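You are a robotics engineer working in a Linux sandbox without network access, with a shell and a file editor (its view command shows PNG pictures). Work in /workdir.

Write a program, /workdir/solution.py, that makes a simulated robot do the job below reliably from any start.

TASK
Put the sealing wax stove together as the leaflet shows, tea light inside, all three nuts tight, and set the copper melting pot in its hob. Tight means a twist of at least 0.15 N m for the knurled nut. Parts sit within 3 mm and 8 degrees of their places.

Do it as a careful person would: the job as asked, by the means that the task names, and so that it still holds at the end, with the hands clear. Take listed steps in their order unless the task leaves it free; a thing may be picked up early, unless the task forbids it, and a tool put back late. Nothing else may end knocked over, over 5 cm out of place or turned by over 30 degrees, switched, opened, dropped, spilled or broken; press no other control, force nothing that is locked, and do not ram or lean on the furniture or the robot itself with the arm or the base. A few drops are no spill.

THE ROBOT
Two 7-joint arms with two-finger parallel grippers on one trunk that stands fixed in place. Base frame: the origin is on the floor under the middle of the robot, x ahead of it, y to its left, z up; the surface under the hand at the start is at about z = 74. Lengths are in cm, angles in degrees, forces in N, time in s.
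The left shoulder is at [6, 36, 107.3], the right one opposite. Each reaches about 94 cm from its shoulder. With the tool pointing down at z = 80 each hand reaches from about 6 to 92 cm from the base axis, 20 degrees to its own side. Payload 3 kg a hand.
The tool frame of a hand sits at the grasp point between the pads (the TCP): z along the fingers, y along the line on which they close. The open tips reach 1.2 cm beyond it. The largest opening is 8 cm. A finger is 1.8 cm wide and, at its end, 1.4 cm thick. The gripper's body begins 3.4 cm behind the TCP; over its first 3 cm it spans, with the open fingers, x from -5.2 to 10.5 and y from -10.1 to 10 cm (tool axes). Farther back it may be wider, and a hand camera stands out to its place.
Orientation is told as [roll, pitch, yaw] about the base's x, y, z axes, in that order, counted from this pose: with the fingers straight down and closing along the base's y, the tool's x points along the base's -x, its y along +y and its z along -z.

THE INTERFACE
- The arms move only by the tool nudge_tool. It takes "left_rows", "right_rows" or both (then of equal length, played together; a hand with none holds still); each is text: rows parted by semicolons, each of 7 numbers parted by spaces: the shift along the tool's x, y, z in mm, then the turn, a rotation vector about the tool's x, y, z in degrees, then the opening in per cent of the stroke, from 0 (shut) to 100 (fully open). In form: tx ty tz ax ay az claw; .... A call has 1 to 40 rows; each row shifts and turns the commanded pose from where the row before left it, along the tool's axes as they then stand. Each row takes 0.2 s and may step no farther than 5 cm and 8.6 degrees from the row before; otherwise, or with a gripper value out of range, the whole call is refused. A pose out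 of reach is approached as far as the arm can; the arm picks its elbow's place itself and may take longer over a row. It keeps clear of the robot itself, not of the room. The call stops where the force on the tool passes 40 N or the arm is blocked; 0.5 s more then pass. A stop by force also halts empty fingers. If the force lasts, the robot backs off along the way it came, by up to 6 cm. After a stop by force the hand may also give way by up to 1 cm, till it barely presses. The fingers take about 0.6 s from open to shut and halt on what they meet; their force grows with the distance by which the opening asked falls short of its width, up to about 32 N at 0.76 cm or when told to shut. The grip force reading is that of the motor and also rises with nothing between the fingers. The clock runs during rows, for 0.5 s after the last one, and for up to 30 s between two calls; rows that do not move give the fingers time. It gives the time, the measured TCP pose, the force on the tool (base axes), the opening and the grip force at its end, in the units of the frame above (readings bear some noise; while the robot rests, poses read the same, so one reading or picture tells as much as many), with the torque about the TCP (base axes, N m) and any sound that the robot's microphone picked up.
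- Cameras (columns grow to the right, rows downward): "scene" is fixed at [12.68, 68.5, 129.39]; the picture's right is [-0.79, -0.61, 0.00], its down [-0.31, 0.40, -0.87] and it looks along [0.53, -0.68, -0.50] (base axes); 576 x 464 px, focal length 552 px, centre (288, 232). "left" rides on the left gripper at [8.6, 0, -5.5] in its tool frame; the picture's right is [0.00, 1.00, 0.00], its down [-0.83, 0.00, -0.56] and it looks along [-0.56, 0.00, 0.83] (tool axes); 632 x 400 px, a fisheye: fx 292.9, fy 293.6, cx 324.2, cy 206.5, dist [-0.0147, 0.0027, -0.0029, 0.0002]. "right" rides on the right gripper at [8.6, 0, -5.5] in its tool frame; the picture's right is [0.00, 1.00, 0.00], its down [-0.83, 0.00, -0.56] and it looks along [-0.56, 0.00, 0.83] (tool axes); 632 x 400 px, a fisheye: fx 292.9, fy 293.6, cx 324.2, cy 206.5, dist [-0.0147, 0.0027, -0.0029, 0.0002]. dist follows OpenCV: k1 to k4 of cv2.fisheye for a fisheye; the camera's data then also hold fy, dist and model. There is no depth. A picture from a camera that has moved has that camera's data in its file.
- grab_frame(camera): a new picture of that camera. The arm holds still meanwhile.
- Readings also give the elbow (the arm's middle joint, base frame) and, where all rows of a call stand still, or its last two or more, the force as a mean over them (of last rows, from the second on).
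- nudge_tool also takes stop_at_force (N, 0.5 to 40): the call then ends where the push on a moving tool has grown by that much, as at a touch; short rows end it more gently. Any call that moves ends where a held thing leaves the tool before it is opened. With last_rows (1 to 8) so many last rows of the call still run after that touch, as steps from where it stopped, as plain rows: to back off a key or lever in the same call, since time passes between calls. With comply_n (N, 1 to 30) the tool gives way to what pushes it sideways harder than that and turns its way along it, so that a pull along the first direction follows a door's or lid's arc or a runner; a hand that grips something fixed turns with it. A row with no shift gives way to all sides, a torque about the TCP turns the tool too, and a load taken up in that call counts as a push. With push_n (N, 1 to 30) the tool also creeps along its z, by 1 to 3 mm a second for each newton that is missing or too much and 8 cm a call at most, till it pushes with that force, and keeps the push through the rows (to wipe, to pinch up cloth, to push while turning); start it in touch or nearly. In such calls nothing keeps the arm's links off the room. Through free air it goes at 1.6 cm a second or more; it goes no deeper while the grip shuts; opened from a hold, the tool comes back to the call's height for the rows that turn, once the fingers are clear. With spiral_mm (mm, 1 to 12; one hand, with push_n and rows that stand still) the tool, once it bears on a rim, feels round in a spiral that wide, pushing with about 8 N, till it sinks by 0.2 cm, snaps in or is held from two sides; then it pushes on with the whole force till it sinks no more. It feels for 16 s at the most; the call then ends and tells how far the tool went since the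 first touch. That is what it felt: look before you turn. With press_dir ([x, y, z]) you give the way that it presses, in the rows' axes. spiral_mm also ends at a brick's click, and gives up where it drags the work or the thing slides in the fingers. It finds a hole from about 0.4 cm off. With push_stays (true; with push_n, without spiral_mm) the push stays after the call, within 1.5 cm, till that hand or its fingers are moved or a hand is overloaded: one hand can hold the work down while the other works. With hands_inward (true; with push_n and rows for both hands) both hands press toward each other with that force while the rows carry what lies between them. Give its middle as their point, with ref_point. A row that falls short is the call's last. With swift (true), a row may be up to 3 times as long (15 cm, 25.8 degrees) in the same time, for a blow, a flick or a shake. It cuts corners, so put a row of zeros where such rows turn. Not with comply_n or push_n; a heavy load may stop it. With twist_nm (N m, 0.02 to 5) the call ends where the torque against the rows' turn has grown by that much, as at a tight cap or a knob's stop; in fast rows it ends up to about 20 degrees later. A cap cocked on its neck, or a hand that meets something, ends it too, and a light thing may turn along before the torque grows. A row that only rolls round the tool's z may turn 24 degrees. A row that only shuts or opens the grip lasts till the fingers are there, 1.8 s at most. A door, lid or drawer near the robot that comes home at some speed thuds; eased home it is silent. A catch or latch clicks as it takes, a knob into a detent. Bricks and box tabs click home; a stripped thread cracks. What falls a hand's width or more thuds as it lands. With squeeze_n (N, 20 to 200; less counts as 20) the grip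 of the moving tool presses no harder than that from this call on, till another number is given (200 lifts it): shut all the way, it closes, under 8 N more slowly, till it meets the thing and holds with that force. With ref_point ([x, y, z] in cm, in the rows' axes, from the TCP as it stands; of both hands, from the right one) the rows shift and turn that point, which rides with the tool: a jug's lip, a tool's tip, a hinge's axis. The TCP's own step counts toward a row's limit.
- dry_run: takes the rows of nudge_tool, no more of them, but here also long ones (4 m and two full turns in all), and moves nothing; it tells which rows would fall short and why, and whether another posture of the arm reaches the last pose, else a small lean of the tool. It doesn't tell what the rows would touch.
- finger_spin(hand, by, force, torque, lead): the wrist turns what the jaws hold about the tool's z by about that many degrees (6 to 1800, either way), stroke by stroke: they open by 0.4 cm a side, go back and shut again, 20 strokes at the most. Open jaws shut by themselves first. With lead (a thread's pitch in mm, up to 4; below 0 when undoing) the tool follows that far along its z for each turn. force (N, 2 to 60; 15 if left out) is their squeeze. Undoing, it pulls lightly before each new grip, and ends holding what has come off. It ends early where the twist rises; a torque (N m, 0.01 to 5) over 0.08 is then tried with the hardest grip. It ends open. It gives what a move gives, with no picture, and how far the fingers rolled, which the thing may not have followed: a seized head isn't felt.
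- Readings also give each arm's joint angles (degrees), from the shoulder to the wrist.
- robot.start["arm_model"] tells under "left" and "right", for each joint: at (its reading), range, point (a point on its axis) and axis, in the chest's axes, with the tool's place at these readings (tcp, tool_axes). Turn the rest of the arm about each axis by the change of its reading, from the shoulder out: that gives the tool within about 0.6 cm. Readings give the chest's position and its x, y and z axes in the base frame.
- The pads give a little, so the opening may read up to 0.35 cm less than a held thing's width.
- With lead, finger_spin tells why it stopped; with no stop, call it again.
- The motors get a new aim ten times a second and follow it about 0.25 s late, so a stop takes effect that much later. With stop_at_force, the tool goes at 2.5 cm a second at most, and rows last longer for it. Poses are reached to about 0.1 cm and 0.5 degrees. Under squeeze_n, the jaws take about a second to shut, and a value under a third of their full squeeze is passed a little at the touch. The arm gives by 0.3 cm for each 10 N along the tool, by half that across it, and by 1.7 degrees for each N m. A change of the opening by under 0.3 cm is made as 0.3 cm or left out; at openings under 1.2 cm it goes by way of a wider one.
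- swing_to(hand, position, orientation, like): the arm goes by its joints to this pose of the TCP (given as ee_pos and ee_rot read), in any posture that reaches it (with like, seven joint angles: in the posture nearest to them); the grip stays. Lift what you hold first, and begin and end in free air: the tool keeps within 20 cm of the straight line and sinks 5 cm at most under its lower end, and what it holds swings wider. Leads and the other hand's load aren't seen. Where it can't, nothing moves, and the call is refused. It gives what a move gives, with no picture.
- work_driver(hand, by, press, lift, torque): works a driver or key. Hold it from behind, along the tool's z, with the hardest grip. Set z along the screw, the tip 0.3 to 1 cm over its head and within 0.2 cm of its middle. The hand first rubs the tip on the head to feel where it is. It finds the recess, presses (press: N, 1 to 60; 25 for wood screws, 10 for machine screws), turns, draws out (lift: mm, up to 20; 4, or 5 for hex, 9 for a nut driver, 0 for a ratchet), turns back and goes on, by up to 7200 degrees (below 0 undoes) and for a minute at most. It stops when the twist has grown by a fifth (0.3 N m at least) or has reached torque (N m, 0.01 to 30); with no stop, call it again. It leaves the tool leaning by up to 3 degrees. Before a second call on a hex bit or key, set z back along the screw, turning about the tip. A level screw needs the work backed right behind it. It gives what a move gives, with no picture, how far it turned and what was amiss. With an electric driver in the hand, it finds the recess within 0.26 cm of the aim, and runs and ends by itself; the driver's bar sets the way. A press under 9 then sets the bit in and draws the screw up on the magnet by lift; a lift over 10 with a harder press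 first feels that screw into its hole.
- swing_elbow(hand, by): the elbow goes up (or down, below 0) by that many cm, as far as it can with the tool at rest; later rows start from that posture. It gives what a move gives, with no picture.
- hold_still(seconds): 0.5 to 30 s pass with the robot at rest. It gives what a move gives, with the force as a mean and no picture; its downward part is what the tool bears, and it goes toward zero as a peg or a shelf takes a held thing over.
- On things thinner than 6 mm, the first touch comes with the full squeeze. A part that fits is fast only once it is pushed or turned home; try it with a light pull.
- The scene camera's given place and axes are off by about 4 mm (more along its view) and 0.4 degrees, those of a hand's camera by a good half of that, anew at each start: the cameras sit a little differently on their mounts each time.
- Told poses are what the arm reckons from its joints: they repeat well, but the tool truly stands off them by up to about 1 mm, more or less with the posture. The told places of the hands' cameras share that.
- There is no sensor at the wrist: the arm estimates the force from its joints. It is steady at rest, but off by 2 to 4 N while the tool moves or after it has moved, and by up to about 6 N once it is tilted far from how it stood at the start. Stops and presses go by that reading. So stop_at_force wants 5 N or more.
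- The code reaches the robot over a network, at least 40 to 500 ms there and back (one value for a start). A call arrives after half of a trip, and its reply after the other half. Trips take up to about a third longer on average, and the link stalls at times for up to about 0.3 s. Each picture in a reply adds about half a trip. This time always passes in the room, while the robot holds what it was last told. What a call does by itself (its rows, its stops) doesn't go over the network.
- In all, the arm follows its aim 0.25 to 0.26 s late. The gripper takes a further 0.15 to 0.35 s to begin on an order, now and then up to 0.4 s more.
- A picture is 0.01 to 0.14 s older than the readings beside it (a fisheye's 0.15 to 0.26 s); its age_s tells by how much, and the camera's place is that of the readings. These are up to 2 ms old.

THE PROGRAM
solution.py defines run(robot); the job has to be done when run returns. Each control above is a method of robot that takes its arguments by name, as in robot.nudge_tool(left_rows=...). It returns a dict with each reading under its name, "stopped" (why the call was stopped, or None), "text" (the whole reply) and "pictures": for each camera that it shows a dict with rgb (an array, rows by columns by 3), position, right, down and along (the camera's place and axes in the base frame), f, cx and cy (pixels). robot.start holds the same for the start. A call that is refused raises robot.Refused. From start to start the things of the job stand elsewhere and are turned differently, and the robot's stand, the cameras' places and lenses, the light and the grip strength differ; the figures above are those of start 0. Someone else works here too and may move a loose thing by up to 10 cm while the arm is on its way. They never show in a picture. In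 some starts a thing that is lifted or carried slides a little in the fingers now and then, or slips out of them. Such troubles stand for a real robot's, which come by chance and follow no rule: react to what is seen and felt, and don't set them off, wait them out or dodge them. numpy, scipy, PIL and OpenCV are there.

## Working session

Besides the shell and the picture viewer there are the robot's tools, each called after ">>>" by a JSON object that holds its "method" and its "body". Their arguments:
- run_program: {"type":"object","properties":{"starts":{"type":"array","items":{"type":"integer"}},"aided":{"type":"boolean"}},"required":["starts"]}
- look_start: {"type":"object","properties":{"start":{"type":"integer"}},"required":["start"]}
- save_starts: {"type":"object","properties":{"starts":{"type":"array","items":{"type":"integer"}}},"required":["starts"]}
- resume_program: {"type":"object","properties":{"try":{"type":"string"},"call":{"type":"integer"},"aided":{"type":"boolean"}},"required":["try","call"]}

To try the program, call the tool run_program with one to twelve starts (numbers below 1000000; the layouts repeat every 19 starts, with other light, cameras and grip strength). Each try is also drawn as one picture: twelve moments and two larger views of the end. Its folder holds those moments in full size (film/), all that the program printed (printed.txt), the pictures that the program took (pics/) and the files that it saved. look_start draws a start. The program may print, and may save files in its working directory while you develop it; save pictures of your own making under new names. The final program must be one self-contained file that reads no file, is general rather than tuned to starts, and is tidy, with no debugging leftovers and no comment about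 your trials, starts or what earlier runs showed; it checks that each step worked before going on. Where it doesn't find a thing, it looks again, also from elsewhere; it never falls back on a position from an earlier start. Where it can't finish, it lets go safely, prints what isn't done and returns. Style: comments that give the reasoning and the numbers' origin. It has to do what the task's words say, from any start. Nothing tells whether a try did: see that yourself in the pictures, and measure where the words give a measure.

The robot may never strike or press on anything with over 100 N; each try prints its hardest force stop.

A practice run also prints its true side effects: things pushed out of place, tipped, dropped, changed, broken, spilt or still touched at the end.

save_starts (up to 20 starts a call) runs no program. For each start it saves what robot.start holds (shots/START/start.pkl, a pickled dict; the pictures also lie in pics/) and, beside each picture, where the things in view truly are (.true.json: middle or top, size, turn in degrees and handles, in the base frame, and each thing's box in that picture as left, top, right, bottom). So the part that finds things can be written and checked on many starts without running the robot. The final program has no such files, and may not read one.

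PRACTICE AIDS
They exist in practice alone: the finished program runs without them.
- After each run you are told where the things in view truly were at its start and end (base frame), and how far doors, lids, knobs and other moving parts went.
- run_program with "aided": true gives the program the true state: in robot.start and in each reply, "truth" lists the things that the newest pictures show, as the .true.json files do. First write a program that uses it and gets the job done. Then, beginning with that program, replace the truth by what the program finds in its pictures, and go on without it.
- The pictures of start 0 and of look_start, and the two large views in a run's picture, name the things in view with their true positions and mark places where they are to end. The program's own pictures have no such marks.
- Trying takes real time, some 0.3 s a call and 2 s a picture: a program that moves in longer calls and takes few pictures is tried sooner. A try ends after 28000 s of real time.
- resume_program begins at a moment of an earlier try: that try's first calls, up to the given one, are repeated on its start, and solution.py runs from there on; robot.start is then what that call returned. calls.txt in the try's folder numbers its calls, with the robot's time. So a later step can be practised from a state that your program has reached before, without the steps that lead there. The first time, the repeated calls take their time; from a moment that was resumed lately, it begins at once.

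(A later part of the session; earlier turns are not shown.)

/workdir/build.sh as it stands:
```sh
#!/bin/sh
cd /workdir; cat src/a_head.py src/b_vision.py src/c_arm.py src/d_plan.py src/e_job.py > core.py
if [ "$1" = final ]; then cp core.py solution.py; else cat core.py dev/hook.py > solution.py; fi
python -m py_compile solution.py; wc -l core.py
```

```bash
cd /workdir && sed -n 520,1000p solution.py
```

```text
# ---------------------------------------------------------------- the arms

STROKE = 8.0                # largest opening
TRAVEL = 88.0               # TCP height at which the fingertips clear the stove by 3
ELBOW_LIMIT = -41.0         # the wall on the right may stand as near as y = -55, and the elbow bulges by 11


class Arm:
    """One arm. All moves start from the measured pose, so a stop needs no bookkeeping."""

    def __init__(self, robot, side, readings):
        self.robot, self.side, self.readings = robot, side, readings
        self.sign = 1 if side == "left" else -1
        self.shoulder = np.array([6.0, 36.0 * self.sign, 107.3])
        self.home = np.array([56.0, 36.0 * self.sign, 102.0])
        self.claw = 100.0
        self.camera = Camera()

    def reading(self, name):
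        return np.array(self.readings[f"{self.side}_{name}"], float)

    @property
    def pos(self):
        return self.reading("ee_pos")

    @property
    def rpy(self):
        return self.unwound(self.pos, self.reading("ee_rot"))

    @property
    def axes(self):
        return tool_axes(self.reading("ee_rot"))

    @property
    def opening(self):
        return float(self.reading("opening"))

    @property
    def elbow_room(self):
        return max(3.0, self.reading("elbow")[1] - ELBOW_LIMIT)

    def mid_yaw(self, p):
        """Middle of the last joint's range, which runs from -209 to 119 from the arm's plane."""
        return bearing(p - self.shoulder) - 45 * self.sign

    def unwound(self, p, rpy):
        return np.array([rpy[0], rpy[1], nearest(rpy[2], self.mid_yaw(p))])

    def slack(self, p, rpy):
        """By how much the pose lies within reach.

        In the arm's model the last joint's axis passes 8.8 beside the wrist, 20.7 behind the
        TCP, and the stretched arm holds the wrist 71.9 from the shoulder.
        """
        if abs(self.unwound(p, rpy)[2] - self.mid_yaw(p)) > 145:
            return -1.0
        z = tool_axes(rpy)[:, 2]
        d = p - 20.7 * z - self.shoulder
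        return 71.9 - np.hypot(d @ z, np.linalg.norm(d - (d @ z) * z) - 8.8)

    def call(self, control, **arguments):
        """Runs one of the robot's controls; tells whether it was stopped."""
        try:
            reply = control(**arguments)
        except self.robot.Refused as refusal:
            raise Mishap(f"the robot refused a move: {refusal}") from refusal
        self.readings.update(reply)
        if "left the tool" in (reply["stopped"] or ""):
            raise Mishap("the part slipped out of the fingers")
        return bool(reply["stopped"])

    def send(self, rows, **options):
        """Plays rows of shift (cm), turn and opening; tells whether the call was stopped."""
        for first in range(0, len(rows), 40):
            text = "; ".join(
                " ".join(f"{v:.3f}" for v in (*(10 * np.array(row[:3])), *row[3:]))
                for row in rows[first:first + 40])
            if self.call(self.robot.nudge_tool, **{f"{self.side}_rows": text}, **options):
                return True
        return False

    def rest(self, rows=1):
        return [[0, 0, 0, 0, 0, 0, self.claw]] * rows

    def rows_along(self, waypoints, step):
        """Rows for straight legs that start and end gently."""
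        rows, p, rpy = [], self.pos, self.rpy
        for goal, goal_rpy in waypoints:
            goal_rpy = self.unwound(goal, goal_rpy)
            size = max(np.linalg.norm(goal - p) / step, np.linalg.norm(goal_rpy - rpy) / 8.0)
            shares = np.ones(int(np.ceil(size)) + 1) if size > 1 else np.ones(1)
            shares[[0, -1]] = 0.5
            start, start_rpy = p, rpy
            for share in np.cumsum(shares) / shares.sum():
                q, q_rpy = start + share * (goal - start), start_rpy + share * (goal_rpy - start_rpy)
                axes = tool_axes(rpy)
                turn = Rotation.from_matrix(axes.T @ tool_axes(q_rpy)).as_rotvec(degrees=True)
                rows.append([*(axes.T @ (q - p)), *turn, self.claw])
                p, rpy = q, q_rpy
        return rows

    def follow(self, way, step):
        """Plays the legs of a way, and stops to right the elbow before it can creep as far as the wall.

        At worst it creeps by 0.6 of the hand's shift, 0.35 a degree of lean and 0.15 a degree of yaw.
        """
        def play(legs):
            if self.send(self.rows_along(legs, step) + self.rest()):
                raise Mishap("the hand met something on its way")

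        legs, p, rpy, free = [], self.pos, self.rpy, self.elbow_room
        for goal, goal_rpy in way:
            goal_rpy = self.unwound(goal, goal_rpy)
            creep = 0.6 * max(0.0, p[1] - goal[1]) + np.abs(goal_rpy - rpy) @ (0.35, 0.35, 0.15)
            while creep > free + 1:
                p, rpy = p + (goal - p) * free / creep, rpy + (goal_rpy - rpy) * free / creep
                play(legs + [(p, rpy)])
                self.raise_elbow()
                legs, creep, free = [], creep - free, self.elbow_room
            legs.append((goal, goal_rpy))
            p, rpy, free = goal, goal_rpy, max(0.0, free - creep)
        play(legs)

    def move(self, p, rpy=None, via=(), step=4.0, exact=False):
        """Goes through free air. An exact move takes out what the servos leave over."""
        rpy = self.rpy if rpy is None else rpy
        for _ in range(3):
            self.follow([*via, (p, rpy)], step)
            via, miss = (), np.linalg.norm(self.pos - p)
            if miss < (0.035 if exact else 0.4):
                return
        if miss > 0.4:
            raise Mishap("the hand did not get to its place")

    def raise_elbow(self):
        """The elbow creeps sideways as the hand turns. Upright, it is clear of wall and other arm."""
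        outward = self.sign * unit(np.cross(UP, self.pos - 20.7 * self.axes[:, 2] - self.shoulder))
        if not -8 < (self.reading("elbow") - self.shoulder) @ outward < 3:
            self.call(self.robot.swing_elbow, hand=self.side, by=25)

    def drawn_in(self, p):
        """The nearest place over all things that the upright hand reaches with ease."""
        q = self.shoulder + (p - self.shoulder) * min(1.0, 74.0 / span(p, self.shoulder))
        return at_height(q, max(p[2], TRAVEL + 3))

    def travel(self, p, rpy, height=TRAVEL, exact=False):
        """Goes up, across and down."""
        if self.pos[2] > TRAVEL - 2 and self.claw > 0:
            self.raise_elbow()
        start, goal = (at_height(q, max(q[2], height)) for q in (self.pos, p))
        via = [(start, self.rpy)] * bool(self.pos[2] < height - 0.5)
        way = zip(np.linspace(start, goal, 12), np.linspace(self.rpy, self.unwound(p, rpy), 12))
        if min(self.slack(*pose) for pose in list(way)[1:-1]) < 0.2:
            # A leaning hand would swing its wrist out of reach, so it turns upright and nearer in.
            via += [(self.drawn_in(start), self.rpy * UP), (self.drawn_in(goal), rpy * UP)]
        via += [(goal, rpy)] * bool(p[2] < height - 0.5)
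        self.move(p, rpy, via, exact=exact)

    def feel(self, p, rpy=None, step=0.5, force=6.0):
        """Goes slowly toward p; tells whether it met something first."""
        rpy = self.rpy if rpy is None else rpy
        return self.send(self.rows_along([(p, rpy)], step), stop_at_force=force)

    def roll(self, angle, row=23.0, **options):
        """Turns the hand about its fingers' axis, clockwise from above."""
        count = int(abs(angle) / row) + 1
        return self.send([[0, 0, 0, 0, 0, angle / count, self.claw]] * count, **options)

    def open(self, width):
        self.claw = min(100.0, 100.0 * width / STROKE)
        self.send(self.rest())

    def shut(self, squeeze=200):
        self.claw = 0.0
        self.send(self.rest(), squeeze_n=squeeze)

    def look(self):
        picture = self.robot.grab_frame(camera=self.side)["pictures"][self.side]
        return View(picture, self.camera, self.pos, self.axes, self.opening)

    def viewpoint(self, target, yaw, distance, angle=30.0):
        """A pose whose camera sees the target from this far, so many degrees off the fingers' way.

        The hand leans no more than its reach asks for.
        """
        ray = np.array([-np.sin(np.radians(angle)), 0.0, np.cos(np.radians(angle))])
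        for pitch in (0, -8, -16, -24):
            rpy = np.array([0.0, pitch, yaw])
            p = target - tool_axes(rpy) @ (LENS + distance * ray)
            p[2] = max(p[2], TRAVEL)
            if self.slack(p, rpy) > 1.0:
                return p, rpy
        return None


# ---------------------------------------------------------------- keeping the hand clear

# The hand behind its fingers, as boxes in the tool frame: the span given with the task, cut
# down to what the other hand's camera shows of it.
HAND = [np.array(box) for box in (
    ((-2.1, -10.1, -5.0), (2.1, 10.1, -3.4)),       # the body's lower edge
    ((-3.2, -10.4, -11.0), (3.2, 10.4, -5.0)),      # the body
    ((-5.2, -2.0, -8.0), (-3.2, 2.0, -4.7)),        # a block on its far side
    ((3.2, -1.0, -9.0), (6.5, 1.0, -5.7)),          # the camera's stalk
    ((6.5, -2.2, -8.0), (10.7, 2.2, -3.8)),         # the camera
    ((-5.5, -5.5, -25.0), (5.5, 5.5, -11.0)))]      # the wrist


def skin(boxes, spacing):
    """Points spread over the boxes' faces."""
    points = []
    for low, high in boxes:
        lines = [np.linspace(a, b, int((b - a) / spacing) + 2) for a, b in zip(low, high)]
        grid = np.stack(np.meshgrid(*lines), -1).reshape(-1, 3)
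        points.append(grid[((grid == low) | (grid == high)).any(1)])
    return np.vstack(points)


HAND_SKIN = np.vstack([skin(HAND[:-1], 1.0), skin(HAND[-1:], 2.5)])


def hand_points(tcp, rpy, opening):
    return tcp + np.vstack([skin(finger_boxes(opening), 0.6), HAND_SKIN]) @ tool_axes(rpy).T


def gap_to(points, columns):
    """The least distance of the points from the columns. What clears them may come straight down."""
    columns = np.array(columns)
    points = points[points[:, 2] < columns[:, 2].max() + 2, None]
    if not len(points):
        return 2.0
    return min(2.0, np.maximum(span(points, columns) - columns[:, 3], points[..., 2] - columns[:, 2]).min())


def upright_pitch(held):
    """The pitch with which the hand puts a held part down, and how far the part then leans.

    It goes on its foot if it can, else on its side, else as it lay; so one that lies upside down
    is stood up in two goes. Beyond the limits the camera or the hand's body would touch the board
    first. A pillar is held higher up, but only a squat part drops into place from 23 degrees off.
    """
    low, high, play = (-42, 75, 0) if held.kind == "pillar" else (-25, 48, 23)
    wanted = np.degrees(np.arctan2(held.axes[0, 2], -held.axes[2, 2]))
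    aims = wanted - np.sign(wanted) * np.array([0, 90, 180])
    pitches = np.clip(aims, low, high)
    pitch = pitches[np.argmin(np.maximum(np.abs(aims - pitches), play))]
    return pitch, abs(wanted - pitch)


def righted(held):
    """Tool axes, near yaw 0, in which a held part stands as upright as it can."""
    pitch, lean = upright_pitch(held)
    if lean:
        return tool_axes((0, pitch, 0))
    return Rotation.align_vectors([UP], [FINGERS_DOWN @ held.axes[:, 2]])[0].as_matrix() @ FINGERS_DOWN


def tool_for(held, pos, yaw):
    """The tool's pose that stands a held part on pos."""
    axes = about_z(yaw) @ righted(held)
    return pos - held.carried(np.zeros(3), axes).foot, tool_angles(axes)


# How each kind is taken: the point between the pads (in the part's frame) and how far beyond
# the TCP it lies, the opening before and the reading after the grip, the squeeze, and the
# pitches with which it can go straight on to the stove.
Grip = namedtuple("Grip", "point depth opening width squeeze pitches")
GRIPS = {
    # By the top of a stud, jaws along the radius, so that the pads' length bears its weight.
    "base": Grip((4.6, 0, 6.9), 0.6, 2.8, 0.56, 200, ()),
    # High and gently, for the thin cup. The lean takes the hand's body past the two far studs.
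    "tea light": Grip((0, 0, 1.25), 0.85, 5.8, 3.68, 20, (-6,)),
    "pillar": Grip((0, 0, 3.5), 0.3, 3.6, 1.3, 200, (0, -8, -16)),
    # One finger in the middle hole, the other on the rim between two stud holes.
    "plate": Grip(3.66 * heading(60.0) + 0.2 * UP, 0.3, 5.85, 4.35, 200, (0,)),
    "nut": Grip((0, 0, 0.9), 0.55, 4.4, 2.38, 200, (0, -8, -16)),
    # High, so that the fingertips end half a centimetre over the plate.
    "pot": Grip((0, 0, 2.0), 0.5, 6.2, 4.1, 200, (0, -8)),
}
ANY_PITCH = (0, -8, 8, -16, 16, -24, 24, 32, 40, 48)    # beyond -24 the camera would touch down

Grasp = namedtuple("Grasp", "tcp rpy")


def grasp_poses(part, pitches):
    """The gripped point with each orientation in which the jaws would close squarely on it."""
    grip = GRIPS[part.kind]
    if part.kind in ("base", "plate"):
        for third in (0, 120, 240):
            point = part.point(about_z(third) @ grip.point)
            for turn in (90, -90) + (70, 110, -70, -110) * (part.kind == "base"):
                for pitch in pitches:
                    yield point, np.array([0, pitch, bearing(point - part.pos) + turn])
        return
    level = not 8 < part.tilt < 172
    for yaw in np.arange(0, 360, 15) if level else bearing(part.axes[:, 2]) + np.array([0, 180]):
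        for pitch in pitches:
            yield part.point(grip.point) if part.tilt < 135 else part.middle, np.array([0, pitch, yaw])


def hand_gaps(points, tcp, yaws):
    """For each yaw, how far the points keep from an upright hand with its TCP here."""
    local = np.einsum("ni,kij->knj", points - tcp, np.array([tool_axes((0, 0, yaw)) for yaw in yaws]))
    boxes = HAND + finger_boxes(GRIPS["nut"].opening)
    return np.min([np.maximum(low - local, local - high).max(-1).min(-1) for low, high in boxes], 0)


# ---------------------------------------------------------------- the job

# Over the base's underside: where a part's underside meets its stud or hole, and where it rests.
# A nut rests 0.6 over the plate, which is six turns of its M6 thread.
ENTRY = {"tea light": DECK, "pillar": STUD_TIP, "plate": STUD_TIP, "nut": STUD_TIP, "pot": HOB}
REST = {"tea light": RECESS, "pillar": DECK, "plate": HOB - 0.4, "nut": HOB + 0.6, "pot": HOB - 0.8}
# A part that stops this short of its rest has entered, and settles once it is let go.
SHORT = {"tea light": 0.27, "pillar": 0.5, "plate": 0.55, "nut": 0.31, "pot": 0.35}
COUNT = {"tea light": 1, "pillar": 3, "plate": 1, "nut": 3, "pot": 1}
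PITCH = 0.1
TIGHT = 0.18                # N m; a fifth over what the task asks, for the reading's noise
CARRY = BOARD + STUD_TIP + 1.3      # height of a carried part's underside; it may slide by 0.9
AROUND_NUT = 3.8            # opening with which the fingers turn freely round a nut
LEVEL = np.zeros(3)

Hold = namedtuple("Hold", "worker low high helper press rpy")


class Job:
    def __init__(self, robot):
        self.robot, self.readings = robot, dict(robot.start)
        self.arms = [Arm(robot, side, self.readings) for side in ("left", "right")]
        self.board = self.base = self.site = None
        self.loose = []         # the parts that lie about
        self.mounted = {}       # (kind, stud) -> the part's place in the base's frame
        self.unsure = None      # (kind, stud) of a part that may have got there but was not yet seen
        self.held = None        # the part in the hand, in the tool frame
        self.holder = None

    # ------------------------------------------------------------ what is where

    def stove(self, more=None, without=None):
        """The base with all that is fixed on it, as one part."""
        places = {key: place for key, place in self.mounted.items() if key != without}
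        if more:
            places[more] = self.base.local(self.seat(*more).pos)
        drums, holes = list(DRUMS["base"]), []
        for (kind, _), (x, y, z) in places.items():
            if kind != "tea light":         # it has play in its recess
                drums += [d._replace(x=x, y=y, z0=d.z0 + z, z1=d.z1 + z) for d in DRUMS[kind]]
            if kind == "plate":
                holes.append(HOLES[kind][0]._replace(z=HOB))
        return Part("base", self.base.pos, self.base.axes, drums, holes)

    def stoves(self):
        """The ways the stove may look now."""
        return [self.stove()] + ([self.stove(self.unsure)] if self.unsure and not self.held else [])

    def seat(self, kind, stud):
        """The part as it would rest on the stove."""
        local = UP * REST[kind] + (STUDS[stud] if COUNT[kind] == 3 else 0)
        # Against the dark base a tea light shows its cup's lip rather than the edge of its wax.
        drums = [Drum("wax", 1.9, 0, 1.6)] if kind == "tea light" else None
        return Part(kind, self.base.point(local), self.base.axes, drums)

    def obstacles(self, but=None):
        parts = [p for p in self.loose if p is not but] + [self.stove()] * (but is not self.base)
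        return self.board.fittings() + [column for part in parts for column in part.columns()]

    def use(self, arm):
        """Takes the other arm out of the way."""
        for other in self.arms:
            if other is not arm and np.linalg.norm(other.pos - other.home) > 1:
                other.travel(other.home, LEVEL)
        return arm

    def best_arm(self, place):
        return self.use(min(self.arms, key=lambda arm: span(place, arm.shoulder)))

    def views_of(self, arm, target, ways):
        """Pictures of the target, from each (yaw, distance, angle) that the arm can reach."""
        views = []
        for yaw, distance, angle in ways:
            pose = arm.viewpoint(target, yaw, distance, angle)
            if pose is not None:
                arm.travel(*pose)
                views.append(arm.look())
        if len(views) < 2:
            raise Mishap("no good view of the part is within reach")
        return views

    def both_sides(self, arm, target, distance, angle, around=0):
        """Two pictures of the target, 80 degrees apart."""
        ahead = bearing(target - arm.shoulder) + around
        turns = (-40, 40) if arm.rpy[2] < ahead else (40, -40)
        return self.views_of(arm, target, [(ahead + turn, distance, angle) for turn in turns])

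    def overview(self, aside):
        """Four pictures that show every place on the board at least twice; aside shifts and turns them."""
        left, right = self.arms
        views = []
        for arm, y in ((left, 30.0), (right, -14.0), (right, -36.0), (left, 8.0)):
            if arm is not self.holder:
                arm.claw = 100.0
            arm.travel(np.array([56.0 + 3 * aside, y + 4 * aside, 102.0]), 15 * aside * UP)
            views.append(arm.look())
            if arm is self.holder:
                views[-1].cover.append(self.held.carried(arm.pos, arm.axes))
        return views

    def survey(self, aside=0):
        """Finds the board, the stove and every loose part anew."""
        views = self.overview(aside)
        self.board = Board(views)
        self.find_stove(views)
        if not all(arm.camera.error.any() for arm in self.arms):
            self.calibrate()
            self.board = Board(views)
        for view in views:
            view.cover.append(self.stove())
        self.loose = []
        accounted = [kind for kind, _ in self.mounted] + ([self.held.kind] if self.held else [])
        for kinds in (("plate",), ("tea light",), ("pot",), ("nut", "pillar")):
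            missing = {k: COUNT[k] - accounted.count(k) for k in kinds}
            if not any(missing.values()):
                continue
            places = patches(views, kinds[-1], self.board.centre, 24, 50)
            places = places[self.board.near(places) & (span(places, self.base.pos) > 6)][:10]
            found = [max((recognise(views, k, p) for k in kinds), key=lambda q: q.support) for p in places]
            for part in sorted(found, key=lambda q: -q.support * q.fills(views)):
                apart = all(span(part.middle, q.middle) > 0.8 * (part.radius + q.radius) for q in self.loose)
                if missing[part.kind] and part.support > 0.5 and apart and TABLE < part.middle[2] < BOARD + 3:
                    missing[part.kind] -= 1
                    self.loose.append(part)

    def find_stove(self, views):
        found = []
        if not self.mounted:
            found = [recognise(views, "base", p) for p in patches(views, "base", self.board.centre, 20, 40)[:3]]
        else:
            for stove in self.stoves():
                for place in patches(views, "hob" if stove.holes else "base", self.board.centre, 20, 40)[:3]:
                    guess = stove.placed(at_height(place, BOARD), np.eye(3))
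                    yaw = nearest(with_yaw(guess, views).yaw, self.base.yaw, 120)
                    for axes in (self.base.axes, about_z(yaw)):
                        found.append(fit(guess.placed(guess.pos, axes), views, FLAT, (12, 9, 6, 4, 3, 2, 2)))
        if not found or max(part.support for part in found) < 0.4:
            raise Mishap("the stove's base is not to be seen")
        best = max(found, key=lambda part: part.support)
        self.base = Part("base", at_height(best.pos, BOARD), about_z(best.yaw))

    def calibrate(self):
        """Learns how each camera sits on its hand, from views all round the base."""
        for arm in self.arms:
            ahead = bearing(self.base.pos - arm.shoulder)
            ways = [(ahead + turn * arm.sign, distance, angle) for turn, distance, angle in
                    ((85, 19, 25), (50, 24, 45), (0, 17, 30), (-50, 22, 45), (-95, 21, 18), (-165, 19, 25))]
            views = self.views_of(self.use(arm), self.base.pos + 3 * UP, ways)
            base = fit(self.base, views, FLAT + (0, 0, 0, 0.03, 0.03, 0), (10, 8, 6, 4, 3, 2, 2), calibrate=True)
            if base.support < 0.6:
                arm.camera.error = np.zeros(6)
                raise Mishap("the base was not where it had been seen")
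            self.base = Part("base", base.pos, base.axes)

    def examine(self, arm, part):
        """Looks closely at a loose part, from two sides, and brings its pose up to date."""
        views = self.both_sides(arm, part.middle, 18, 30)
        reach = part.radius + 2
        found = [recognise(views, part.kind, p) for p in patches(views, part.kind, part.middle, reach, reach)[:2]]
        found = [p for p in found if p.support > 0.6 and span(p.middle, part.middle) < 2.5]
        if not found:
            raise Mishap(f"the {part.kind} is no longer where it was seen")
        best = max(found, key=lambda p: p.support)
        part.pos, part.axes = best.pos, best.axes

    def inspect(self, arm, around=0):
        """Looks at the stove from two sides and brings its pose up to date."""
        views = self.both_sides(arm, self.base.pos + 5 * UP, 19, 22, around)
        self.locate(views, (12, 8, 5, 3, 2, 2))
        return views

    def locate(self, views, reaches):
        """The hand's told height is off by up to 0.1, which a single view would take for a shift."""
```

```bash
cd /workdir && sed -n 1000,1482p solution.py
```

```text
        """The hand's told height is off by up to 0.1, which a single view would take for a shift."""
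        doubt = np.array([1.0, 1.0, 0.1, 1e-4, 1e-4, 0.1])
        fits = [fit(s.placed(at_height(s.pos, BOARD), about_z(s.yaw)), views, doubt, reaches) for s in self.stoves()]
        stove = max(fits, key=lambda s: s.support)
        if stove.support < 0.4:
            raise Mishap("the stove is no longer where it was seen")
        self.base = Part("base", at_height(stove.pos, BOARD), stove.axes)

    def confirm(self, arm, key, seat, play=0.35):
        """Whether a part is seen in its seat on the stove, at first or from a second pair of viewpoints."""
        local = self.base.local(seat.pos)
        for around in (0, -45 * arm.sign):
            views = self.inspect(arm, around)
            for view in views:
                view.cover = [self.stove(without=key)]
            guess = seat.placed(self.base.point(local), self.base.axes)
            part = fit(guess, views, np.array([0.5, 0.5, 0.5, 0.03, 0.03, 0.1]), (7, 5, 4, 3, 2, 2))
            if part.support > 0.5 and span(part.pos, guess.pos) < 0.33 and abs(part.pos[2] - guess.pos[2]) < play:
                return True
        return False

    # ------------------------------------------------------------ taking and putting down

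    def room(self, arm, tcp, rpy, opening, obstacles):
        """The hand's least distance from things in this pose; below 0 if it cannot be there."""
        if min(arm.slack(tcp, rpy), arm.slack(at_height(tcp, TRAVEL + 1), rpy)) < 0.7:
            return -1.0
        points = hand_points(tcp, rpy, opening)
        body = points[-len(HAND_SKIN):]
        if (body[:, 2] - self.board.floor(body)).min() < 0.5:
            return -1.0
        return gap_to(points, obstacles)

    def choose_grasp(self, arm, part, pitches):
        """The roomiest, most upright grasp, or None."""
        grip, obstacles, options = GRIPS[part.kind], self.obstacles(but=part), []
        ends = [part]
        if part.kind == "pillar" and part.tilt > 45:        # either end may become the top
            ends.append(part.placed(part.point(UP * part.height), part.axes @ np.diag([1, -1, -1])))
        for end in ends:
            for point, rpy in grasp_poses(end, pitches):
                axes = tool_axes(rpy)
                later, lean = upright_pitch(end.within(point, axes))
                tips = hand_points(point - grip.depth * axes[:, 2], rpy, grip.opening)[:-len(HAND_SKIN)]
                back = max(0.0, 0.12 - (tips[:, 2] - self.board.floor(tips)).min()) / -axes[2, 2]
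                tcp = point - (grip.depth + back) * axes[:, 2]
                room = self.room(arm, tcp, rpy, grip.opening, obstacles)
                if room > 0.25 and back < 1.45 - grip.depth:
                    twist = abs(nearest(rpy[2] - bearing(tcp - arm.shoulder), 0))
                    cost = (abs(later) + 3 * lean) / 16 + abs(rpy[1]) / 48 + twist / 180 + 2 * back - 2 * min(room, 1.2)
                    options.append((cost + 0.5 * (arm.slack(tcp, rpy) < 2), Grasp(tcp, rpy), end))
        if not options:
            return None
        _, grasp, end = min(options, key=lambda option: option[0])
        part.pos, part.axes = end.pos, end.axes
        return grasp

    def pick(self, arm, part, grasp):
        grip = GRIPS[part.kind]
        arm.claw = 100 * grip.opening / STROKE
        # Fast to where the tips still clear a pillar that may have been put in the way, then by feel.
        arm.travel(at_height(grasp.tcp, max(grasp.tcp[2] + 3, 82.0)), grasp.rpy, exact=True)
        seen = fit(part.close_up(), [arm.look()], np.array([0.3, 0.3, 0.1, 0.01, 0.01, 0.03]), (6, 4, 3, 2))
        if seen.support < 0.4 or span(seen.middle, part.middle) > 0.4:
            raise Mishap(f"the {part.kind} has been moved")
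        if arm.feel(grasp.tcp, grasp.rpy, force=7) and arm.pos[2] > grasp.tcp[2] + 0.25:
            raise Mishap(f"the fingers met something on their way down to the {part.kind}")
        held = part.within(arm.pos, arm.axes)
        arm.shut(grip.squeeze)
        if abs(arm.opening - grip.width) > 0.3:
            raise Mishap(f"the fingers did not close on the {part.kind}")
        points = [held.point(about_z(third) @ grip.point) for third in (0, 120, 240)]
        held.pos[1] -= min(points, key=np.linalg.norm)[1]        # the jaws centre what they grip
        self.held, self.holder = held, arm
        if part is not self.base:
            self.loose.remove(part)
        arm.move(arm.pos + 1.0 * UP, step=0.5)

    def still_held(self):
        """Whether the jaws stand at the width of what they took."""
        if self.held and abs(self.holder.opening - GRIPS[self.held.kind].width) > 0.3:
            self.held = self.holder = None
        return self.held is not None

    def watch(self, arm, in_touch=False):
        """Checks that the part is still held and takes up any way that it has slid; gives the picture.

        It slides by its weight, that is downward; a pillar may also swing between the pads. In
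        touch with the stove it may mirror the dark plate and show too little of its outline.
        """
        view = arm.look()
        view.cover = [self.stove()] * (self.held.kind != "base")
        part = self.held.carried(view.tcp, view.axes)
        doubt = np.array([0.04, 0.04, 0.15, 0.005, 0.06 if part.kind == "pillar" else 0.005, 0.03])
        shape = part.close_up()
        seen = max((fit(shape.placed(part.pos - drop * UP, part.axes), [view], doubt, (4, 3, 2, 2), view.axes)
                    for drop in np.arange(-0.4, 1.3, 0.2)), key=lambda p: p.support)
        plain = seen.support > 0.42
        if not self.still_held() or not (plain or in_touch):
            raise Mishap(f"the {part.kind} is not in the fingers as it should be")
        swung = seen.axes[:, 2] @ part.axes[:, 2] < np.cos(np.radians(2.5))
        if plain and (swung or abs(seen.pos[2] - part.pos[2]) > 0.2):
            part = part.placed(seen.pos, seen.axes)
            self.held = part.within(view.tcp, view.axes)
        view.cover = [part]
        return view

    def carry(self, arm, pos, yaw):
        """Takes the held part there, no higher than the things beside its way ask for."""
        tcp, rpy = tool_for(self.held, pos, yaw)
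        columns = np.array(self.obstacles(but=self.base if self.held.kind == "base" else None))
        near = (span(np.linspace(arm.pos, tcp, 20)[:, None], columns) - columns[:, 3]).min(0) < 13
        bottom = max([BOARD + 1, *columns[near, 2]]) + 1.8
        arm.travel(tcp, rpy, height=max(bottom + tcp[2] - pos[2], arm.pos[2], tcp[2]), exact=True)

    def release(self, arm, play=0.6):
        """Opens by so much a side and draws the hand straight up."""
        arm.open(arm.opening + 2 * play)
        self.held = self.holder = None
        arm.move(arm.pos + 2.5 * UP, step=0.8)

    def stand(self, arm, spots):
        """Stands the held part on the first of these spots that leaves the hand room."""
        obstacles = self.obstacles(but=self.base if self.held.kind == "base" else None)
        opening = GRIPS[self.held.kind].opening

        def roomy(spot, yaw):
            poses = [tool_for(self.held, spot, yaw)]
            if upright_pitch(self.held)[1] > 45:        # it has to be taken again, leaning toward its top
                again = np.array([0, -24, yaw + 180 * (self.held.axes[0, 2] < 0)])
                poses += [(spot + 1.6 * UP - aside * heading(again[2]), again) for aside in (0.0, 2.0)]
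            return all(self.room(arm, *pose, opening, obstacles) > 0.6 for pose in poses)

        yaws = arm.rpy[2] + np.array(sorted(range(-180, 180, 15), key=abs))
        spot, yaw = next(((s, y) for s in spots for y in yaws if roomy(s, y)), (None, None))
        if spot is None:
            raise Mishap(f"there is no free place for the {self.held.kind}")
        self.carry(arm, spot + 2.0 * UP, yaw)
        with suppress(Mishap):          # however it sits in the fingers, it has to go down, by feel
            self.watch(arm)
            arm.move(*tool_for(self.held, spot + 1.0 * UP, yaw), step=1.0)
        if not self.still_held():
            raise Mishap("the part is no longer in the fingers")
        arm.feel(*tool_for(self.held, spot - 0.3 * UP, yaw), step=0.2)
        part = self.held.carried(arm.pos, arm.axes)
        part = part.placed(part.pos + (spot[2] - part.foot[2]) * UP, part.axes if part.tilt > 45 else about_z(part.yaw))
        self.release(arm)
        if part.kind == "base":
            self.base = part
        else:
            self.loose.append(part)

    def free_spots(self, arm, part):
        """Places on the board where the part is easy to take again, the nearest first."""
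        if part.kind == "plate":
            return [self.board.point(*RACK) + RACK_HEIGHT * UP]
        spots = self.board.point(*np.mgrid[-13:10, -35:36].reshape(2, -1).astype(float))
        columns = np.array(self.obstacles(but=part))
        free = (span(spots[:, None], columns) - columns[:, 3]).min(1) > part.radius + 2.5
        free &= (self.board.inset(spots) > part.radius + 1.2) & (span(spots, arm.shoulder) < 76)
        free &= span(spots, self.site) > part.radius + 12.5
        return spots[free][np.argsort(span(spots[free], part.middle))]

    def shift(self, part):
        """Moves a part that lies askew, far off or in the way to a better place."""
        for arm in sorted(self.arms, key=lambda a: span(part.middle, a.shoulder)):
            grasp = self.choose_grasp(arm, part, ANY_PITCH)
            if grasp:
                spots = self.free_spots(arm, part)
                self.pick(self.use(arm), part, grasp)
                return self.stand(arm, spots)
        raise Mishap(f"the {part.kind} cannot be gripped where it lies")

    def take(self, kind):
        """Ends with a part of this kind in a hand, gripped as the stove needs it."""
        for _ in range(5):
            parts = [p for p in self.loose if p.kind == kind]
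            if not parts:
                raise Mishap(f"no {kind} is to be seen")
            part = min(parts, key=lambda p: span(p.pos, self.base.pos))
            arm = self.best_arm(part.middle)
            self.examine(arm, part)
            grasp = self.choose_grasp(arm, part, GRIPS[kind].pitches) if part.tilt < 8 else None
            if grasp:
                self.pick(arm, part, grasp)
                return arm
            self.shift(part)
        raise Mishap(f"the {kind} would not come to lie well")

    # ------------------------------------------------------------ the steps

    def choose_site(self):
        """Where to build: flat on the board, and with every stud in upright reach of both hands."""
        def fit_for_work(spots, overhang, reach):
            plate = self.board.point(*RACK)
            near = np.max([span(spots, arm.shoulder) for arm in self.arms], 0) < reach
            return near & (self.board.inset(spots) > 6.6 - overhang) & (span(spots, plate) > 13.5)

        chosen_before = self.site is not None and span(self.site, self.base.pos) < 1.5
        if chosen_before or (self.base.tilt < 1.5 and fit_for_work(self.base.pos, 0.7, 74.0)):
            return self.base.pos
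        spots = self.board.point(*np.mgrid[-8:8:0.5, -30:30:0.5].reshape(2, -1))
        spots = spots[fit_for_work(spots, 0.0, 74.5)]
        if not len(spots):
            raise Mishap("there is no place to build that both hands reach")
        cost = np.max([span(spots, arm.shoulder) for arm in self.arms], 0) / 5
        for part in self.loose:
            gap = span(spots, part.middle) - part.radius
            cost += (gap < 8.5) * (20 if part.kind == "plate" else 2) + ramp(gap, 12, 8.5)
        return spots[cost.argmin()]

    def set_base(self):
        """Clears the site and stands the base on it. Parts that lie askew are stood up while there is room."""
        def troubles(part):
            return part.tilt > 8 or span(part.middle, self.site) - part.radius < 8.5 - 1.5 * (part.kind == "plate")

        self.site = self.choose_site()
        for part in list(filter(troubles, self.loose)):
            self.examine(self.best_arm(part.middle), part)
            if troubles(part):
                self.shift(part)
        if span(self.site, self.base.pos) > 0.5:
            arm = self.best_arm(self.base.pos)
            self.examine(arm, self.base)
            grasp = self.choose_grasp(arm, self.base, (0, -8, -16, -24))
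            if grasp is None:
                raise Mishap("the base cannot be gripped where it stands")
            self.pick(arm, self.base, grasp)
            self.stand(arm, [self.site])
            self.calibrate()

    def placing_yaw(self, arm, kind, seat):
        """The tool's yaw for seating the held part."""
        if kind == "plate":             # its holes over the studs
            yaws = seat.yaw - self.held.carried(LEVEL, righted(self.held)).yaw + np.arange(0, 360, 120)
        elif kind == "tea light":       # the camera's stalk over one stud, the body between the others
            yaws = seat.yaw + np.arange(60, 360, 120)
        elif kind == "pot":             # each finger 30 degrees from the nearest nut
            yaws = seat.yaw + np.arange(0, 360, 60)
        else:
            yaws = np.arange(0, 360, 15)
        obstacles = self.obstacles()
        if kind == "plate":
            obstacles = [c for c in obstacles if span(np.array(c), seat.pos) > 5]
        elif COUNT[kind] == 3:
            obstacles = [c for c in obstacles if span(np.array(c), seat.pos) > 0.5]

        def cost(yaw):
            room = self.room(arm, *tool_for(self.held, seat.pos, yaw), arm.opening + 0.6, obstacles)
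            return abs(nearest(yaw - bearing(seat.pos - arm.shoulder), 0)) / 180 - 4 * min(room, 0.4)
        return min(yaws, key=cost)

    def lower_onto(self, arm, kind, stud):
        """Brings the held part over its place and lowers it by feel; tells whether it went home."""
        seat = self.seat(kind, stud)
        self.unsure = kind, stud
        self.carry(arm, at_height(seat.pos, CARRY), self.placing_yaw(arm, kind, seat))
        # Seen from here, the stove's place shares the arm's own error with the held part's.
        self.locate([self.watch(arm)], (9, 7, 5, 3, 2, 2))
        seat = self.seat(kind, stud)
        yaw = self.placing_yaw(arm, kind, seat)
        # The holes have 0.8 mm of play and the studs a point, so steps of 1.5 mm leave no gap.
        for hop in [LEVEL, *(0.15 * heading(yaw + np.array([0, 180, 90, 270])))]:
            arm.move(*tool_for(self.held, at_height(seat.pos + hop, CARRY), yaw), step=1.0, exact=True)
            for force, short in ((6, 0.15), (9, SHORT[kind])):
                if arm.feel(*tool_for(self.held, seat.pos + hop - 0.25 * UP, yaw), step=0.3, force=force):
                    self.watch(arm, in_touch=True)
                bottom = self.held.carried(arm.pos, arm.axes).pos[2]
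                if bottom < seat.pos[2] + short:
                    return True
                if bottom > max(BOARD + ENTRY[kind] - 0.5, seat.pos[2] + SHORT[kind] + 0.1):
                    break               # it bears on the rim or the stud's tip
            arm.move(*tool_for(self.held, at_height(seat.pos + hop, CARRY), yaw), step=1.0)
        self.unsure = None
        return False

    def is_seated(self, arm, kind, stud):
        seat = self.seat(kind, stud)
        local = self.base.local(seat.pos)
        if not self.confirm(arm, (kind, stud), seat):
            return False
        self.mounted[kind, stud], self.unsure = local, None
        return True

    def mount(self, kind, stud):
        if self.unsure and self.is_seated(self.best_arm(self.base.pos), kind, stud):
            return
        arm = self.take(kind)
        if any(self.lower_onto(arm, kind, stud) for _ in range(3)):
            self.release(arm, 0.25 if kind == "pot" else 0.55)
        else:
            self.put_down()         # perhaps an earlier one has the place already
        if not self.is_seated(arm, kind, stud):
            raise Mishap(f"the {kind} does not sit in its place")

    # ------------------------------------------------------------ the nuts

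    def nut_tcp(self, stud):
        """The fingertips are 0.4 over the plate, so the pads cover the knurl all the way down."""
        return self.base.point(STUDS[stud] + UP * (HOB + 1.6))

    def around_nut(self, arm, stud, yaw):
        """Brings the open fingers down round a nut."""
        tcp, rpy = self.nut_tcp(stud), np.array([0.0, 0.0, yaw])
        arm.claw = 100 * AROUND_NUT / STROKE
        arm.travel(tcp + 2.5 * UP, rpy, exact=True)
        if arm.feel(tcp, rpy, force=7) and arm.pos[2] > tcp[2] + 0.3:
            raise Mishap("the fingers met something on their way down to the nut")

    def stroke(self, arm, stud, start, end, squeeze):
        """Takes a new grip on the nut and turns from one yaw to another; gives the twist at the end.

        The arm's torque reading drifts as it moves, but not as the fingers open, so the step in
        it is the twist.
        """
        if abs(arm.rpy[2] - start) > 3:
            arm.roll(arm.rpy[2] - start)
        if np.linalg.norm(arm.pos - self.nut_tcp(stud)) > 0.15 or np.abs(arm.rpy[:2]).max() > 1:
            arm.move(self.nut_tcp(stud), (0, 0, start))
        arm.shut(squeeze)
        if abs(arm.opening - GRIPS["nut"].width) > 0.3:
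            raise Mishap("the fingers did not close on the nut")
        if arm.roll(start - end):
            raise Mishap("the hand met something while it turned the nut")
        twist = arm.reading("torque")[2]
        arm.open(AROUND_NUT)
        return twist - arm.reading("torque")[2]

    def run_down(self, stud):
        """Turns a nut till it is over a turn from the plate. If it bit, it would spin the stove along."""
        key = "nut", stud
        arm = min(self.arms, key=lambda a: span(a.pos, self.base.pos))      # it saw the stove last
        if arm.slack(self.nut_tcp(stud), LEVEL) < 0.7:
            arm = self.best_arm(self.nut_tcp(stud))
        turns = (self.mounted[key][2] - HOB) / PITCH - 1.2
        if turns > 0.2:
            strokes = int(turns * 360 / 260) + 1
            sweep = turns * 360 / strokes
            start = arm.mid_yaw(self.nut_tcp(stud)) + sweep / 2
            self.around_nut(self.use(arm), stud, start)
            for _ in range(strokes):
                self.mounted[key] = self.mounted[key] - UP * PITCH * sweep / 360
                self.stroke(arm, stud, start, start - sweep, 26)
        if not self.confirm(arm, key, Part("nut", self.base.point(self.mounted[key])), play=0.8):
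            raise Mishap("the nut is not to be seen on its stud")

    def plan_hold(self, stud):
        """Which hand turns the nut and through which yaws, and how the other holds the stove.

        The holding hand leans far away from the turning one, camera outward, and presses on
        another nut with the edge of its shut fingertips. There a pillar bears the push; anywhere
        else it would tip the loose plate against the turning nut and jam it.
        """
        tcp, plans = self.nut_tcp(stud), []
        for other in {0, 1, 2} - {stud}:
            spot = self.base.point(self.mounted["nut", other] + UP * 1.4)
            obstacles = [c for c in self.obstacles() if span(np.array(c), spot) > 0.5]
            for worker, helper in (self.arms, self.arms[::-1]):
                if worker.slack(tcp, LEVEL) < 0.7:
                    continue
                yaws = worker.mid_yaw(tcp) + np.arange(-130, 131, 10)
                for outward in helper.sign * np.arange(50, 151, 10):
                    aside = abs(nearest(outward - bearing(spot - tcp), 0))
                    # With the hand in line with its forearm, the elbow would swing far out.
                    across = abs(nearest(outward - bearing(helper.shoulder - spot), 0))
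                    for pitch in (-62, -52) if aside < 50 else ():
                        rpy = np.array([0.0, pitch, outward + 180])
                        press = spot - tool_axes(rpy) @ (0.9, 0, 1.2)
                        if self.room(helper, press, rpy, 0.0, obstacles) < 0.6:
                            continue
                        free = hand_gaps(hand_points(press, rpy, 0.0), tcp, yaws) > 1.0
                        runs = np.split(np.arange(len(yaws)), np.flatnonzero(np.diff(free)) + 1)
                        for low, high in (yaws[r[[0, -1]]] for r in runs if free[r[0]] and len(r) > 4):
                            merit = min(high - low, 90) + 5 * min(worker.slack(tcp, LEVEL), 4)
                            merit -= aside / 3 + abs(abs(outward) - 105) / 2 + 1.5 * max(0, 50 - across)
                            plans.append((merit, Hold(worker, low, high, helper, press, rpy)))
        if not plans:
            raise Mishap("the stove cannot be held where it stands")
        return max(plans, key=lambda plan: plan[0])[1]

    def turn_tight(self, stud, hold):
        """Turns on till the pads slip on the knurl and two strokes have shown enough twist.

        The twist rises to about 0.3 N m as the pads ride up one of the knurl's twelve ridges and
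        falls to nothing behind it, so the strokes end at different angles till one ends on a rise.
        """
        firm, start, end = 0, hold.high, hold.low
        for _ in range(40):
            if abs(hold.helper.pos[2] - hold.press[2]) > 0.7:
                raise Mishap("the holding hand does not rest on its nut")
            if self.stroke(hold.worker, stud, start, end, 200) > TIGHT:
                firm, start = firm + 1, min(hold.high, end + 30)
            else:
                start, end = hold.high, hold.low + (end - hold.low + 7.5) % 30
            if firm == 2:
                return
        raise Mishap("the nut does not come tight")

    def tighten(self, stud):
        self.inspect(self.use(self.plan_hold(stud).worker))
        hold = self.plan_hold(stud)
        worker, helper, press, rpy = hold.worker, self.use(hold.helper), hold.press, hold.rpy
        # The holding hand leans only once it is over the stove, which keeps its elbow off the wall.
        way = [(at_height(press, 95.0), rpy * UP), (press + 7 * UP, rpy)]
        helper.raise_elbow()
        helper.claw = 0.0
        helper.move(press + 1.2 * UP, rpy, via=way, exact=True)
        try:
            helper.feel(press - 0.6 * UP, rpy, step=0.2)
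            helper.send(helper.rest(3), push_n=12, push_stays=True, press_dir=(helper.axes.T @ -UP).round(3).tolist())
            self.around_nut(worker, stud, (hold.low + hold.high) / 2)
            self.turn_tight(stud, hold)
            self.mounted["nut", stud] = STUDS[stud] + UP * HOB
        finally:
            worker.open(AROUND_NUT)
            worker.travel(worker.home, LEVEL)
            helper.move(helper.pos + 1.5 * UP, step=0.5)
            helper.move(helper.home, LEVEL, via=way[::-1])

    # ------------------------------------------------------------ the whole

    def raise_hands(self):
        self.still_held()
        for arm in self.arms:
            if arm.pos[2] < TRAVEL - 1:
                if arm is not self.holder and arm.claw == 0 and arm.opening > 0.3:
                    arm.open(arm.opening + 1.0)
                arm.move(at_height(arm.pos, TRAVEL), step=1.5)

    def put_down(self):
        if self.still_held():
            arm, part = self.use(self.holder), self.held.carried(self.holder.pos, self.holder.axes)
            self.stand(arm, [self.site] if part.kind == "base" else self.free_spots(arm, part))
            self.unsure = None

    def recover(self, aside):
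        """Looks at everything anew and empties the hands."""
        self.raise_hands()
        if self.held and self.held.kind == "base":
            self.put_down()
        self.survey(aside)
        self.put_down()
        if self.site is not None and len(self.mounted) < 2 and not self.unsure:
            self.set_base()             # till it has pillars, a base that was moved can be fetched back

    def attempt(self, name, step, *details):
        """Does a step. After a mishap it looks round and tries again, from ever other viewpoints."""
        for count, aside in enumerate((0, 0, 1, -1, 0.5, 0)):
            try:
                if count or self.site is None:
                    self.recover(aside)
                return step(*details)
            except Mishap as mishap:
                print(f"{name}: {mishap}")
        raise GiveUp(name)

    def steps(self):
        """The leaflet's order."""
        steps = [("base", self.set_base), ("tea light", self.mount, "tea light", 0)]
        steps += [(f"pillar {k + 1}", self.mount, "pillar", k) for k in range(3)]
        steps += [("hob plate", self.mount, "plate", 0)]
        for k in range(3):
            steps += [(f"nut {k + 1}", self.mount, "nut", k), (f"running down nut {k + 1}", self.run_down, k)]
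        steps += [(f"tightening nut {k + 1}", self.tighten, k) for k in range(3)]
        return steps + [("melting pot", self.mount, "pot", 0)]


def run(robot):
    job = Job(robot)
    steps = job.steps()
    try:
        while steps:
            job.attempt(*steps[0])
            steps.pop(0)
    except GiveUp:
        pass
    try:
        job.raise_hands()
        job.put_down()
        job.use(None)
    except Mishap as mishap:
        print(f"taking the hands away: {mishap}")
    print("Not done: " + ", ".join(step[0] for step in steps) if steps else "The stove is built.")
```

```bash
cd /workdir && ls runs/032_start75 && head -5 runs/032_start75/calls.txt | cut -c1-250 && for s in 75 77 79 69; do echo == $s; grep -c finger_spin runs/032_start$s/calls.txt; done; cat dev/seq.py
```

```text
calls.txt
film
film.png
pics
printed.txt
solution.py
1 1.7 s nudge_tool
2 2.1 s grab_frame
3 4.9 s nudge_tool
4 5.3 s grab_frame
5 7.6 s nudge_tool
== 75
0
== 77
0
== 79
0
== 69
0
import sys,glob,json,os,numpy as np
run=sys.argv[1]; a,b=map(int,sys.argv[2:4])
calls=[l.split() for l in open(f'/workdir/runs/{run}/calls.txt') if l[0].isdigit()]
pics=sorted(glob.glob(f'/workdir/runs/{run}/pics/*.json'))
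g=[c for c in calls if c[-1]=='grab_frame']
print(len(g),len(pics))
pics=pics[len(pics)-len(g):]
k=0;last=0
for c in calls:
    s=''
    if c[-1]=='grab_frame':
        j=json.load(open(pics[k])); s=os.path.basename(pics[k])+' '+str(np.round(j['position'],1))+str(np.round(j['along'],2)); k+=1
    if a<=int(c[0])<=b: print(c[0],c[1],'%.1f'%(float(c[1])-last),c[-1][:11],s)
    last=float(c[1])
```

```bash
cd /workdir && cp solution.py dev/final_032.py && cp -r src src_v4 && cat dev/hook.py && ./build.sh
```

```text
# ======== development hooks
import pickle,traceback
_MAXCALLS=1500;_E=[];_LOG=[];_T=[None];_TAG=[''];_J=[None];_F=open('trace.txt','w')
_K={'base':'stove base','tea light':'tea light','pillar':'brass pillar','plate':'hob plate','nut':'knurled nut','pot':'copper melting pot'}
np.set_printoptions(precision=2,suppress=True,linewidth=200)
def _p(*a): print('%6.1f'%_J[0].readings['time'],*a,file=_F,flush=True)
def _tr(part):
    T=[t for t in _T[0] or [] if t['name']==_K[part.kind]]
    if not T: return 'no truth'
    m=part.point(UP*{'base':4.15,'tea light':.8}.get(part.kind,part.height/2)); t=min(T,key=lambda t:np.linalg.norm(t['centre']-m))
    return 'err %s tilt %.0f/%d'%(m-t['centre'],part.tilt,t['tilt'])+(' dyaw %.1f'%((part.yaw-t['yaw']-90+60)%120-60) if part.kind in('base','plate') else '')
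class _Spy:
    def __init__(s,r): s.r=r; s.start=r.start; s.n=0
    def __getattr__(s,n):
        f=getattr(s.r,n)
        if n=='Refused': return f
        def g(**k):
            if s.n>_MAXCALLS: raise KeyboardInterrupt('too many calls')
            r=f(**k); s.n+=1
            if n!='grab_frame': _E.append((s.n,n,r['time'],{q:r[q] for q in r if q.endswith(('elbow','angles','ee_pos','ee_rot'))}))
            if n=='swing_elbow': _p('  elbow',k['hand'],r[k['hand']+'_elbow'])
            if n=='grab_frame': _T[0]=r.get('truth')
            else:
                x=[l for l in r['text'].split('\n') if not l.startswith(('time','left_','right_','chest')) and 'joints allow' not in l and l.strip()]
                if r['stopped'] or r.get('sound'): _p('  #%d'%s.n,'STOP' if r['stopped'] else '',(r['stopped'] or '').replace('stopped in ','').replace('the force on the tool changed by as much','force')[:22 if 'force on' in (r['stopped'] or '') else 200],r.get('sound',''))
                elif x and any('short' in l or 'sound' in l or 'hear' in l for l in x): _p('  #%d'%s.n,str(x)[:200])
            return r
        return g
_SUP=[0];_FIT=[0];_fit=fit
def fit(*a,**k):
    r=_fit(*a,**k); _SUP[0]=r.support; _FIT[0]=r; return r
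_vi=View.__init__
def _vinit(s,pic,cam,tcp,axes,op):
    _vi(s,pic,cam,tcp,axes,op); J=_J[0]
    p=dict(pic); p['rgb']=cv2.imencode('.png',pic['rgb'])[1].tobytes()
    _LOG.append(dict(tag=_TAG[0],pic=p,side='left' if cam is J.arms[0].camera else 'right',pos=tcp,axes=axes,op=op,truth=_T[0],err=cam.error.copy(),pine=cam.pine,t=J.readings['time'],call=J.robot.n,
      held=J.held and (J.held.kind,J.held.pos.copy(),J.held.axes.copy()),base=J.base and (J.base.pos,J.base.axes),mounted=dict(J.mounted)))
View.__init__=_vinit
def _wrap(name,after=None,before=None,cls=None):
    cls=cls or Job; f=getattr(cls,name)
    def g(s,*a,**k):
        old=_TAG[0]
        if name in('overview','calibrate','examine','inspect','watch','pick'): _TAG[0]=name
        if before: before(s,*a,**k)
        try: r=f(s,*a,**k)
        except Mishap as e:
            if not getattr(e,'seen',0): e.seen=1; _p('!! MISHAP in',name,e,'pic',len(_LOG)-1,'call',_J[0].robot.n,[(x.pos,x.rpy,x.opening) for x in _J[0].arms])
            raise
        finally: _TAG[0]=old
        if after: after(s,r,*a,**k)
        return r
    setattr(cls,name,g)
_wrap('overview')
_wrap('attempt',before=lambda s,n,*a,**k:_p('==',n,'call',s.robot.n))
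_wrap('survey',lambda s,r,*a:_p('survey',' '.join('%s(%.0f,%.0f|%.2f%s)'%(p.kind[:3],*p.pos[:2],p.support,' t%d'%p.tilt if p.tilt>5 else '') for p in s.loose)))
_wrap('calibrate',lambda s,r:_p('calib',[np.r_[a.camera.error[:3],np.degrees(a.camera.error[3:])] for a in s.arms],_tr(s.base)))
_wrap('examine',lambda s,r,a,p:_p(' examine',a.side,p.kind,p.pos,_tr(p)))
_wrap('inspect',lambda s,r,a,*x:_p(' inspect',a.side,'%.2f'%_SUP[0],s.base.pos[:2],'%.0f'%s.base.yaw,_tr(s.base)))
_wrap('confirm',lambda s,r,a,k,st,**kw:_p(' confirm',k,r,'%.2f'%_SUP[0],_FIT[0].pos-st.pos))
_H=[None]
_wrap('watch',lambda s,r,a,**k:_p(' watch pic',len(_LOG)-1,'op %.2f'%a.opening,'' if s.held is _H[0] else 'SLIDE %s'%(s.held.pos-_H[0].pos),_tr(s.held.carried(a.pos,a.axes))),before=lambda s,a,**k:_H.__setitem__(0,s.held))
_wrap('locate',lambda s,r,v,re:len(v)==1 and _p(' locate %.2f'%_SUP[0],_tr(s.base)))
_wrap('pick',lambda s,r,a,p,g:_p(' picked, hover support %.2f'%_SUP[0]),before=lambda s,a,p,g:_p(' pick',p.kind,g.tcp,g.rpy))
_wrap('choose_site',lambda s,r:_p(' site',r,'base',s.base.pos))
_wrap('stand',lambda s,r,a,sp:_p(' stood at',a.pos))
_wrap('lower_onto',lambda s,r,a,k,st:_p(' lowered',r,a.pos,a.rpy,'high %.2f'%(s.held.carried(a.pos,a.axes).pos[2]-s.seat(k,st).pos[2])))
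_wrap('plan_hold',lambda s,r,st:_p(' hold',r.worker.side,r.press,r.rpy,r.low.round(),r.high.round()))
def _nut(s):
    if not _T[0]: return ''
    J=_J[0]; J.robot.grab_frame(camera=s.side); b=[t for t in _T[0] if t['name']=='stove base']; n=[t for t in _T[0] if t['name']=='knurled nut']
    if not b or not n: return ''
    n=min(n,key=lambda t:np.linalg.norm(t['centre']-s.pos)); return 'nut %s rel %d base %d'%(n['centre']-s.pos,(n['yaw']-b[0]['yaw'])%360,b[0]['yaw'])
_N=[0]
def _stroke(s,r,a,st,start,end,sq):
    _N[0]+=1; _p('  stroke %.0f twist %.2f'%(start-end,r),a.reading('force'),_nut(a) if sq>100 or _N[0]%7==0 else '')
_wrap('stroke',_stroke)
_wrap('feel',lambda s,r,p,*a,**k:_J[0].held and _p('  feel',r,'left %.2f'%(s.pos[2]-p[2]),s.reading('force'),s.reading('torque')),cls=Arm)
for _n in('move','feel','send'): _wrap(_n,cls=Arm)
for _n in('run_down','tighten','mount','set_base','take','shift','recover'): _wrap(_n)
_ji=Job.__init__
def _jinit(s,r): _ji(s,r); _J[0]=s
Job.__init__=_jinit
_run=run
def run(robot):
    try: _run(_Spy(robot))
    except BaseException: print(traceback.format_exc()[-700:])
    finally: pickle.dump(_LOG,open('log.pkl','wb')); pickle.dump(_E,open('arms.pkl','wb'))
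_run2=run
def run(robot):
    try: _run2(robot)
    finally:
        y=np.array([e[3]['right_elbow'][1] for e in _E]); print('min right elbow y %.1f at call %d; swings %d'%(y.min(),_E[y.argmin()][0],sum(e[1]=='swing_elbow' for e in _E)))
1482 core.py
```

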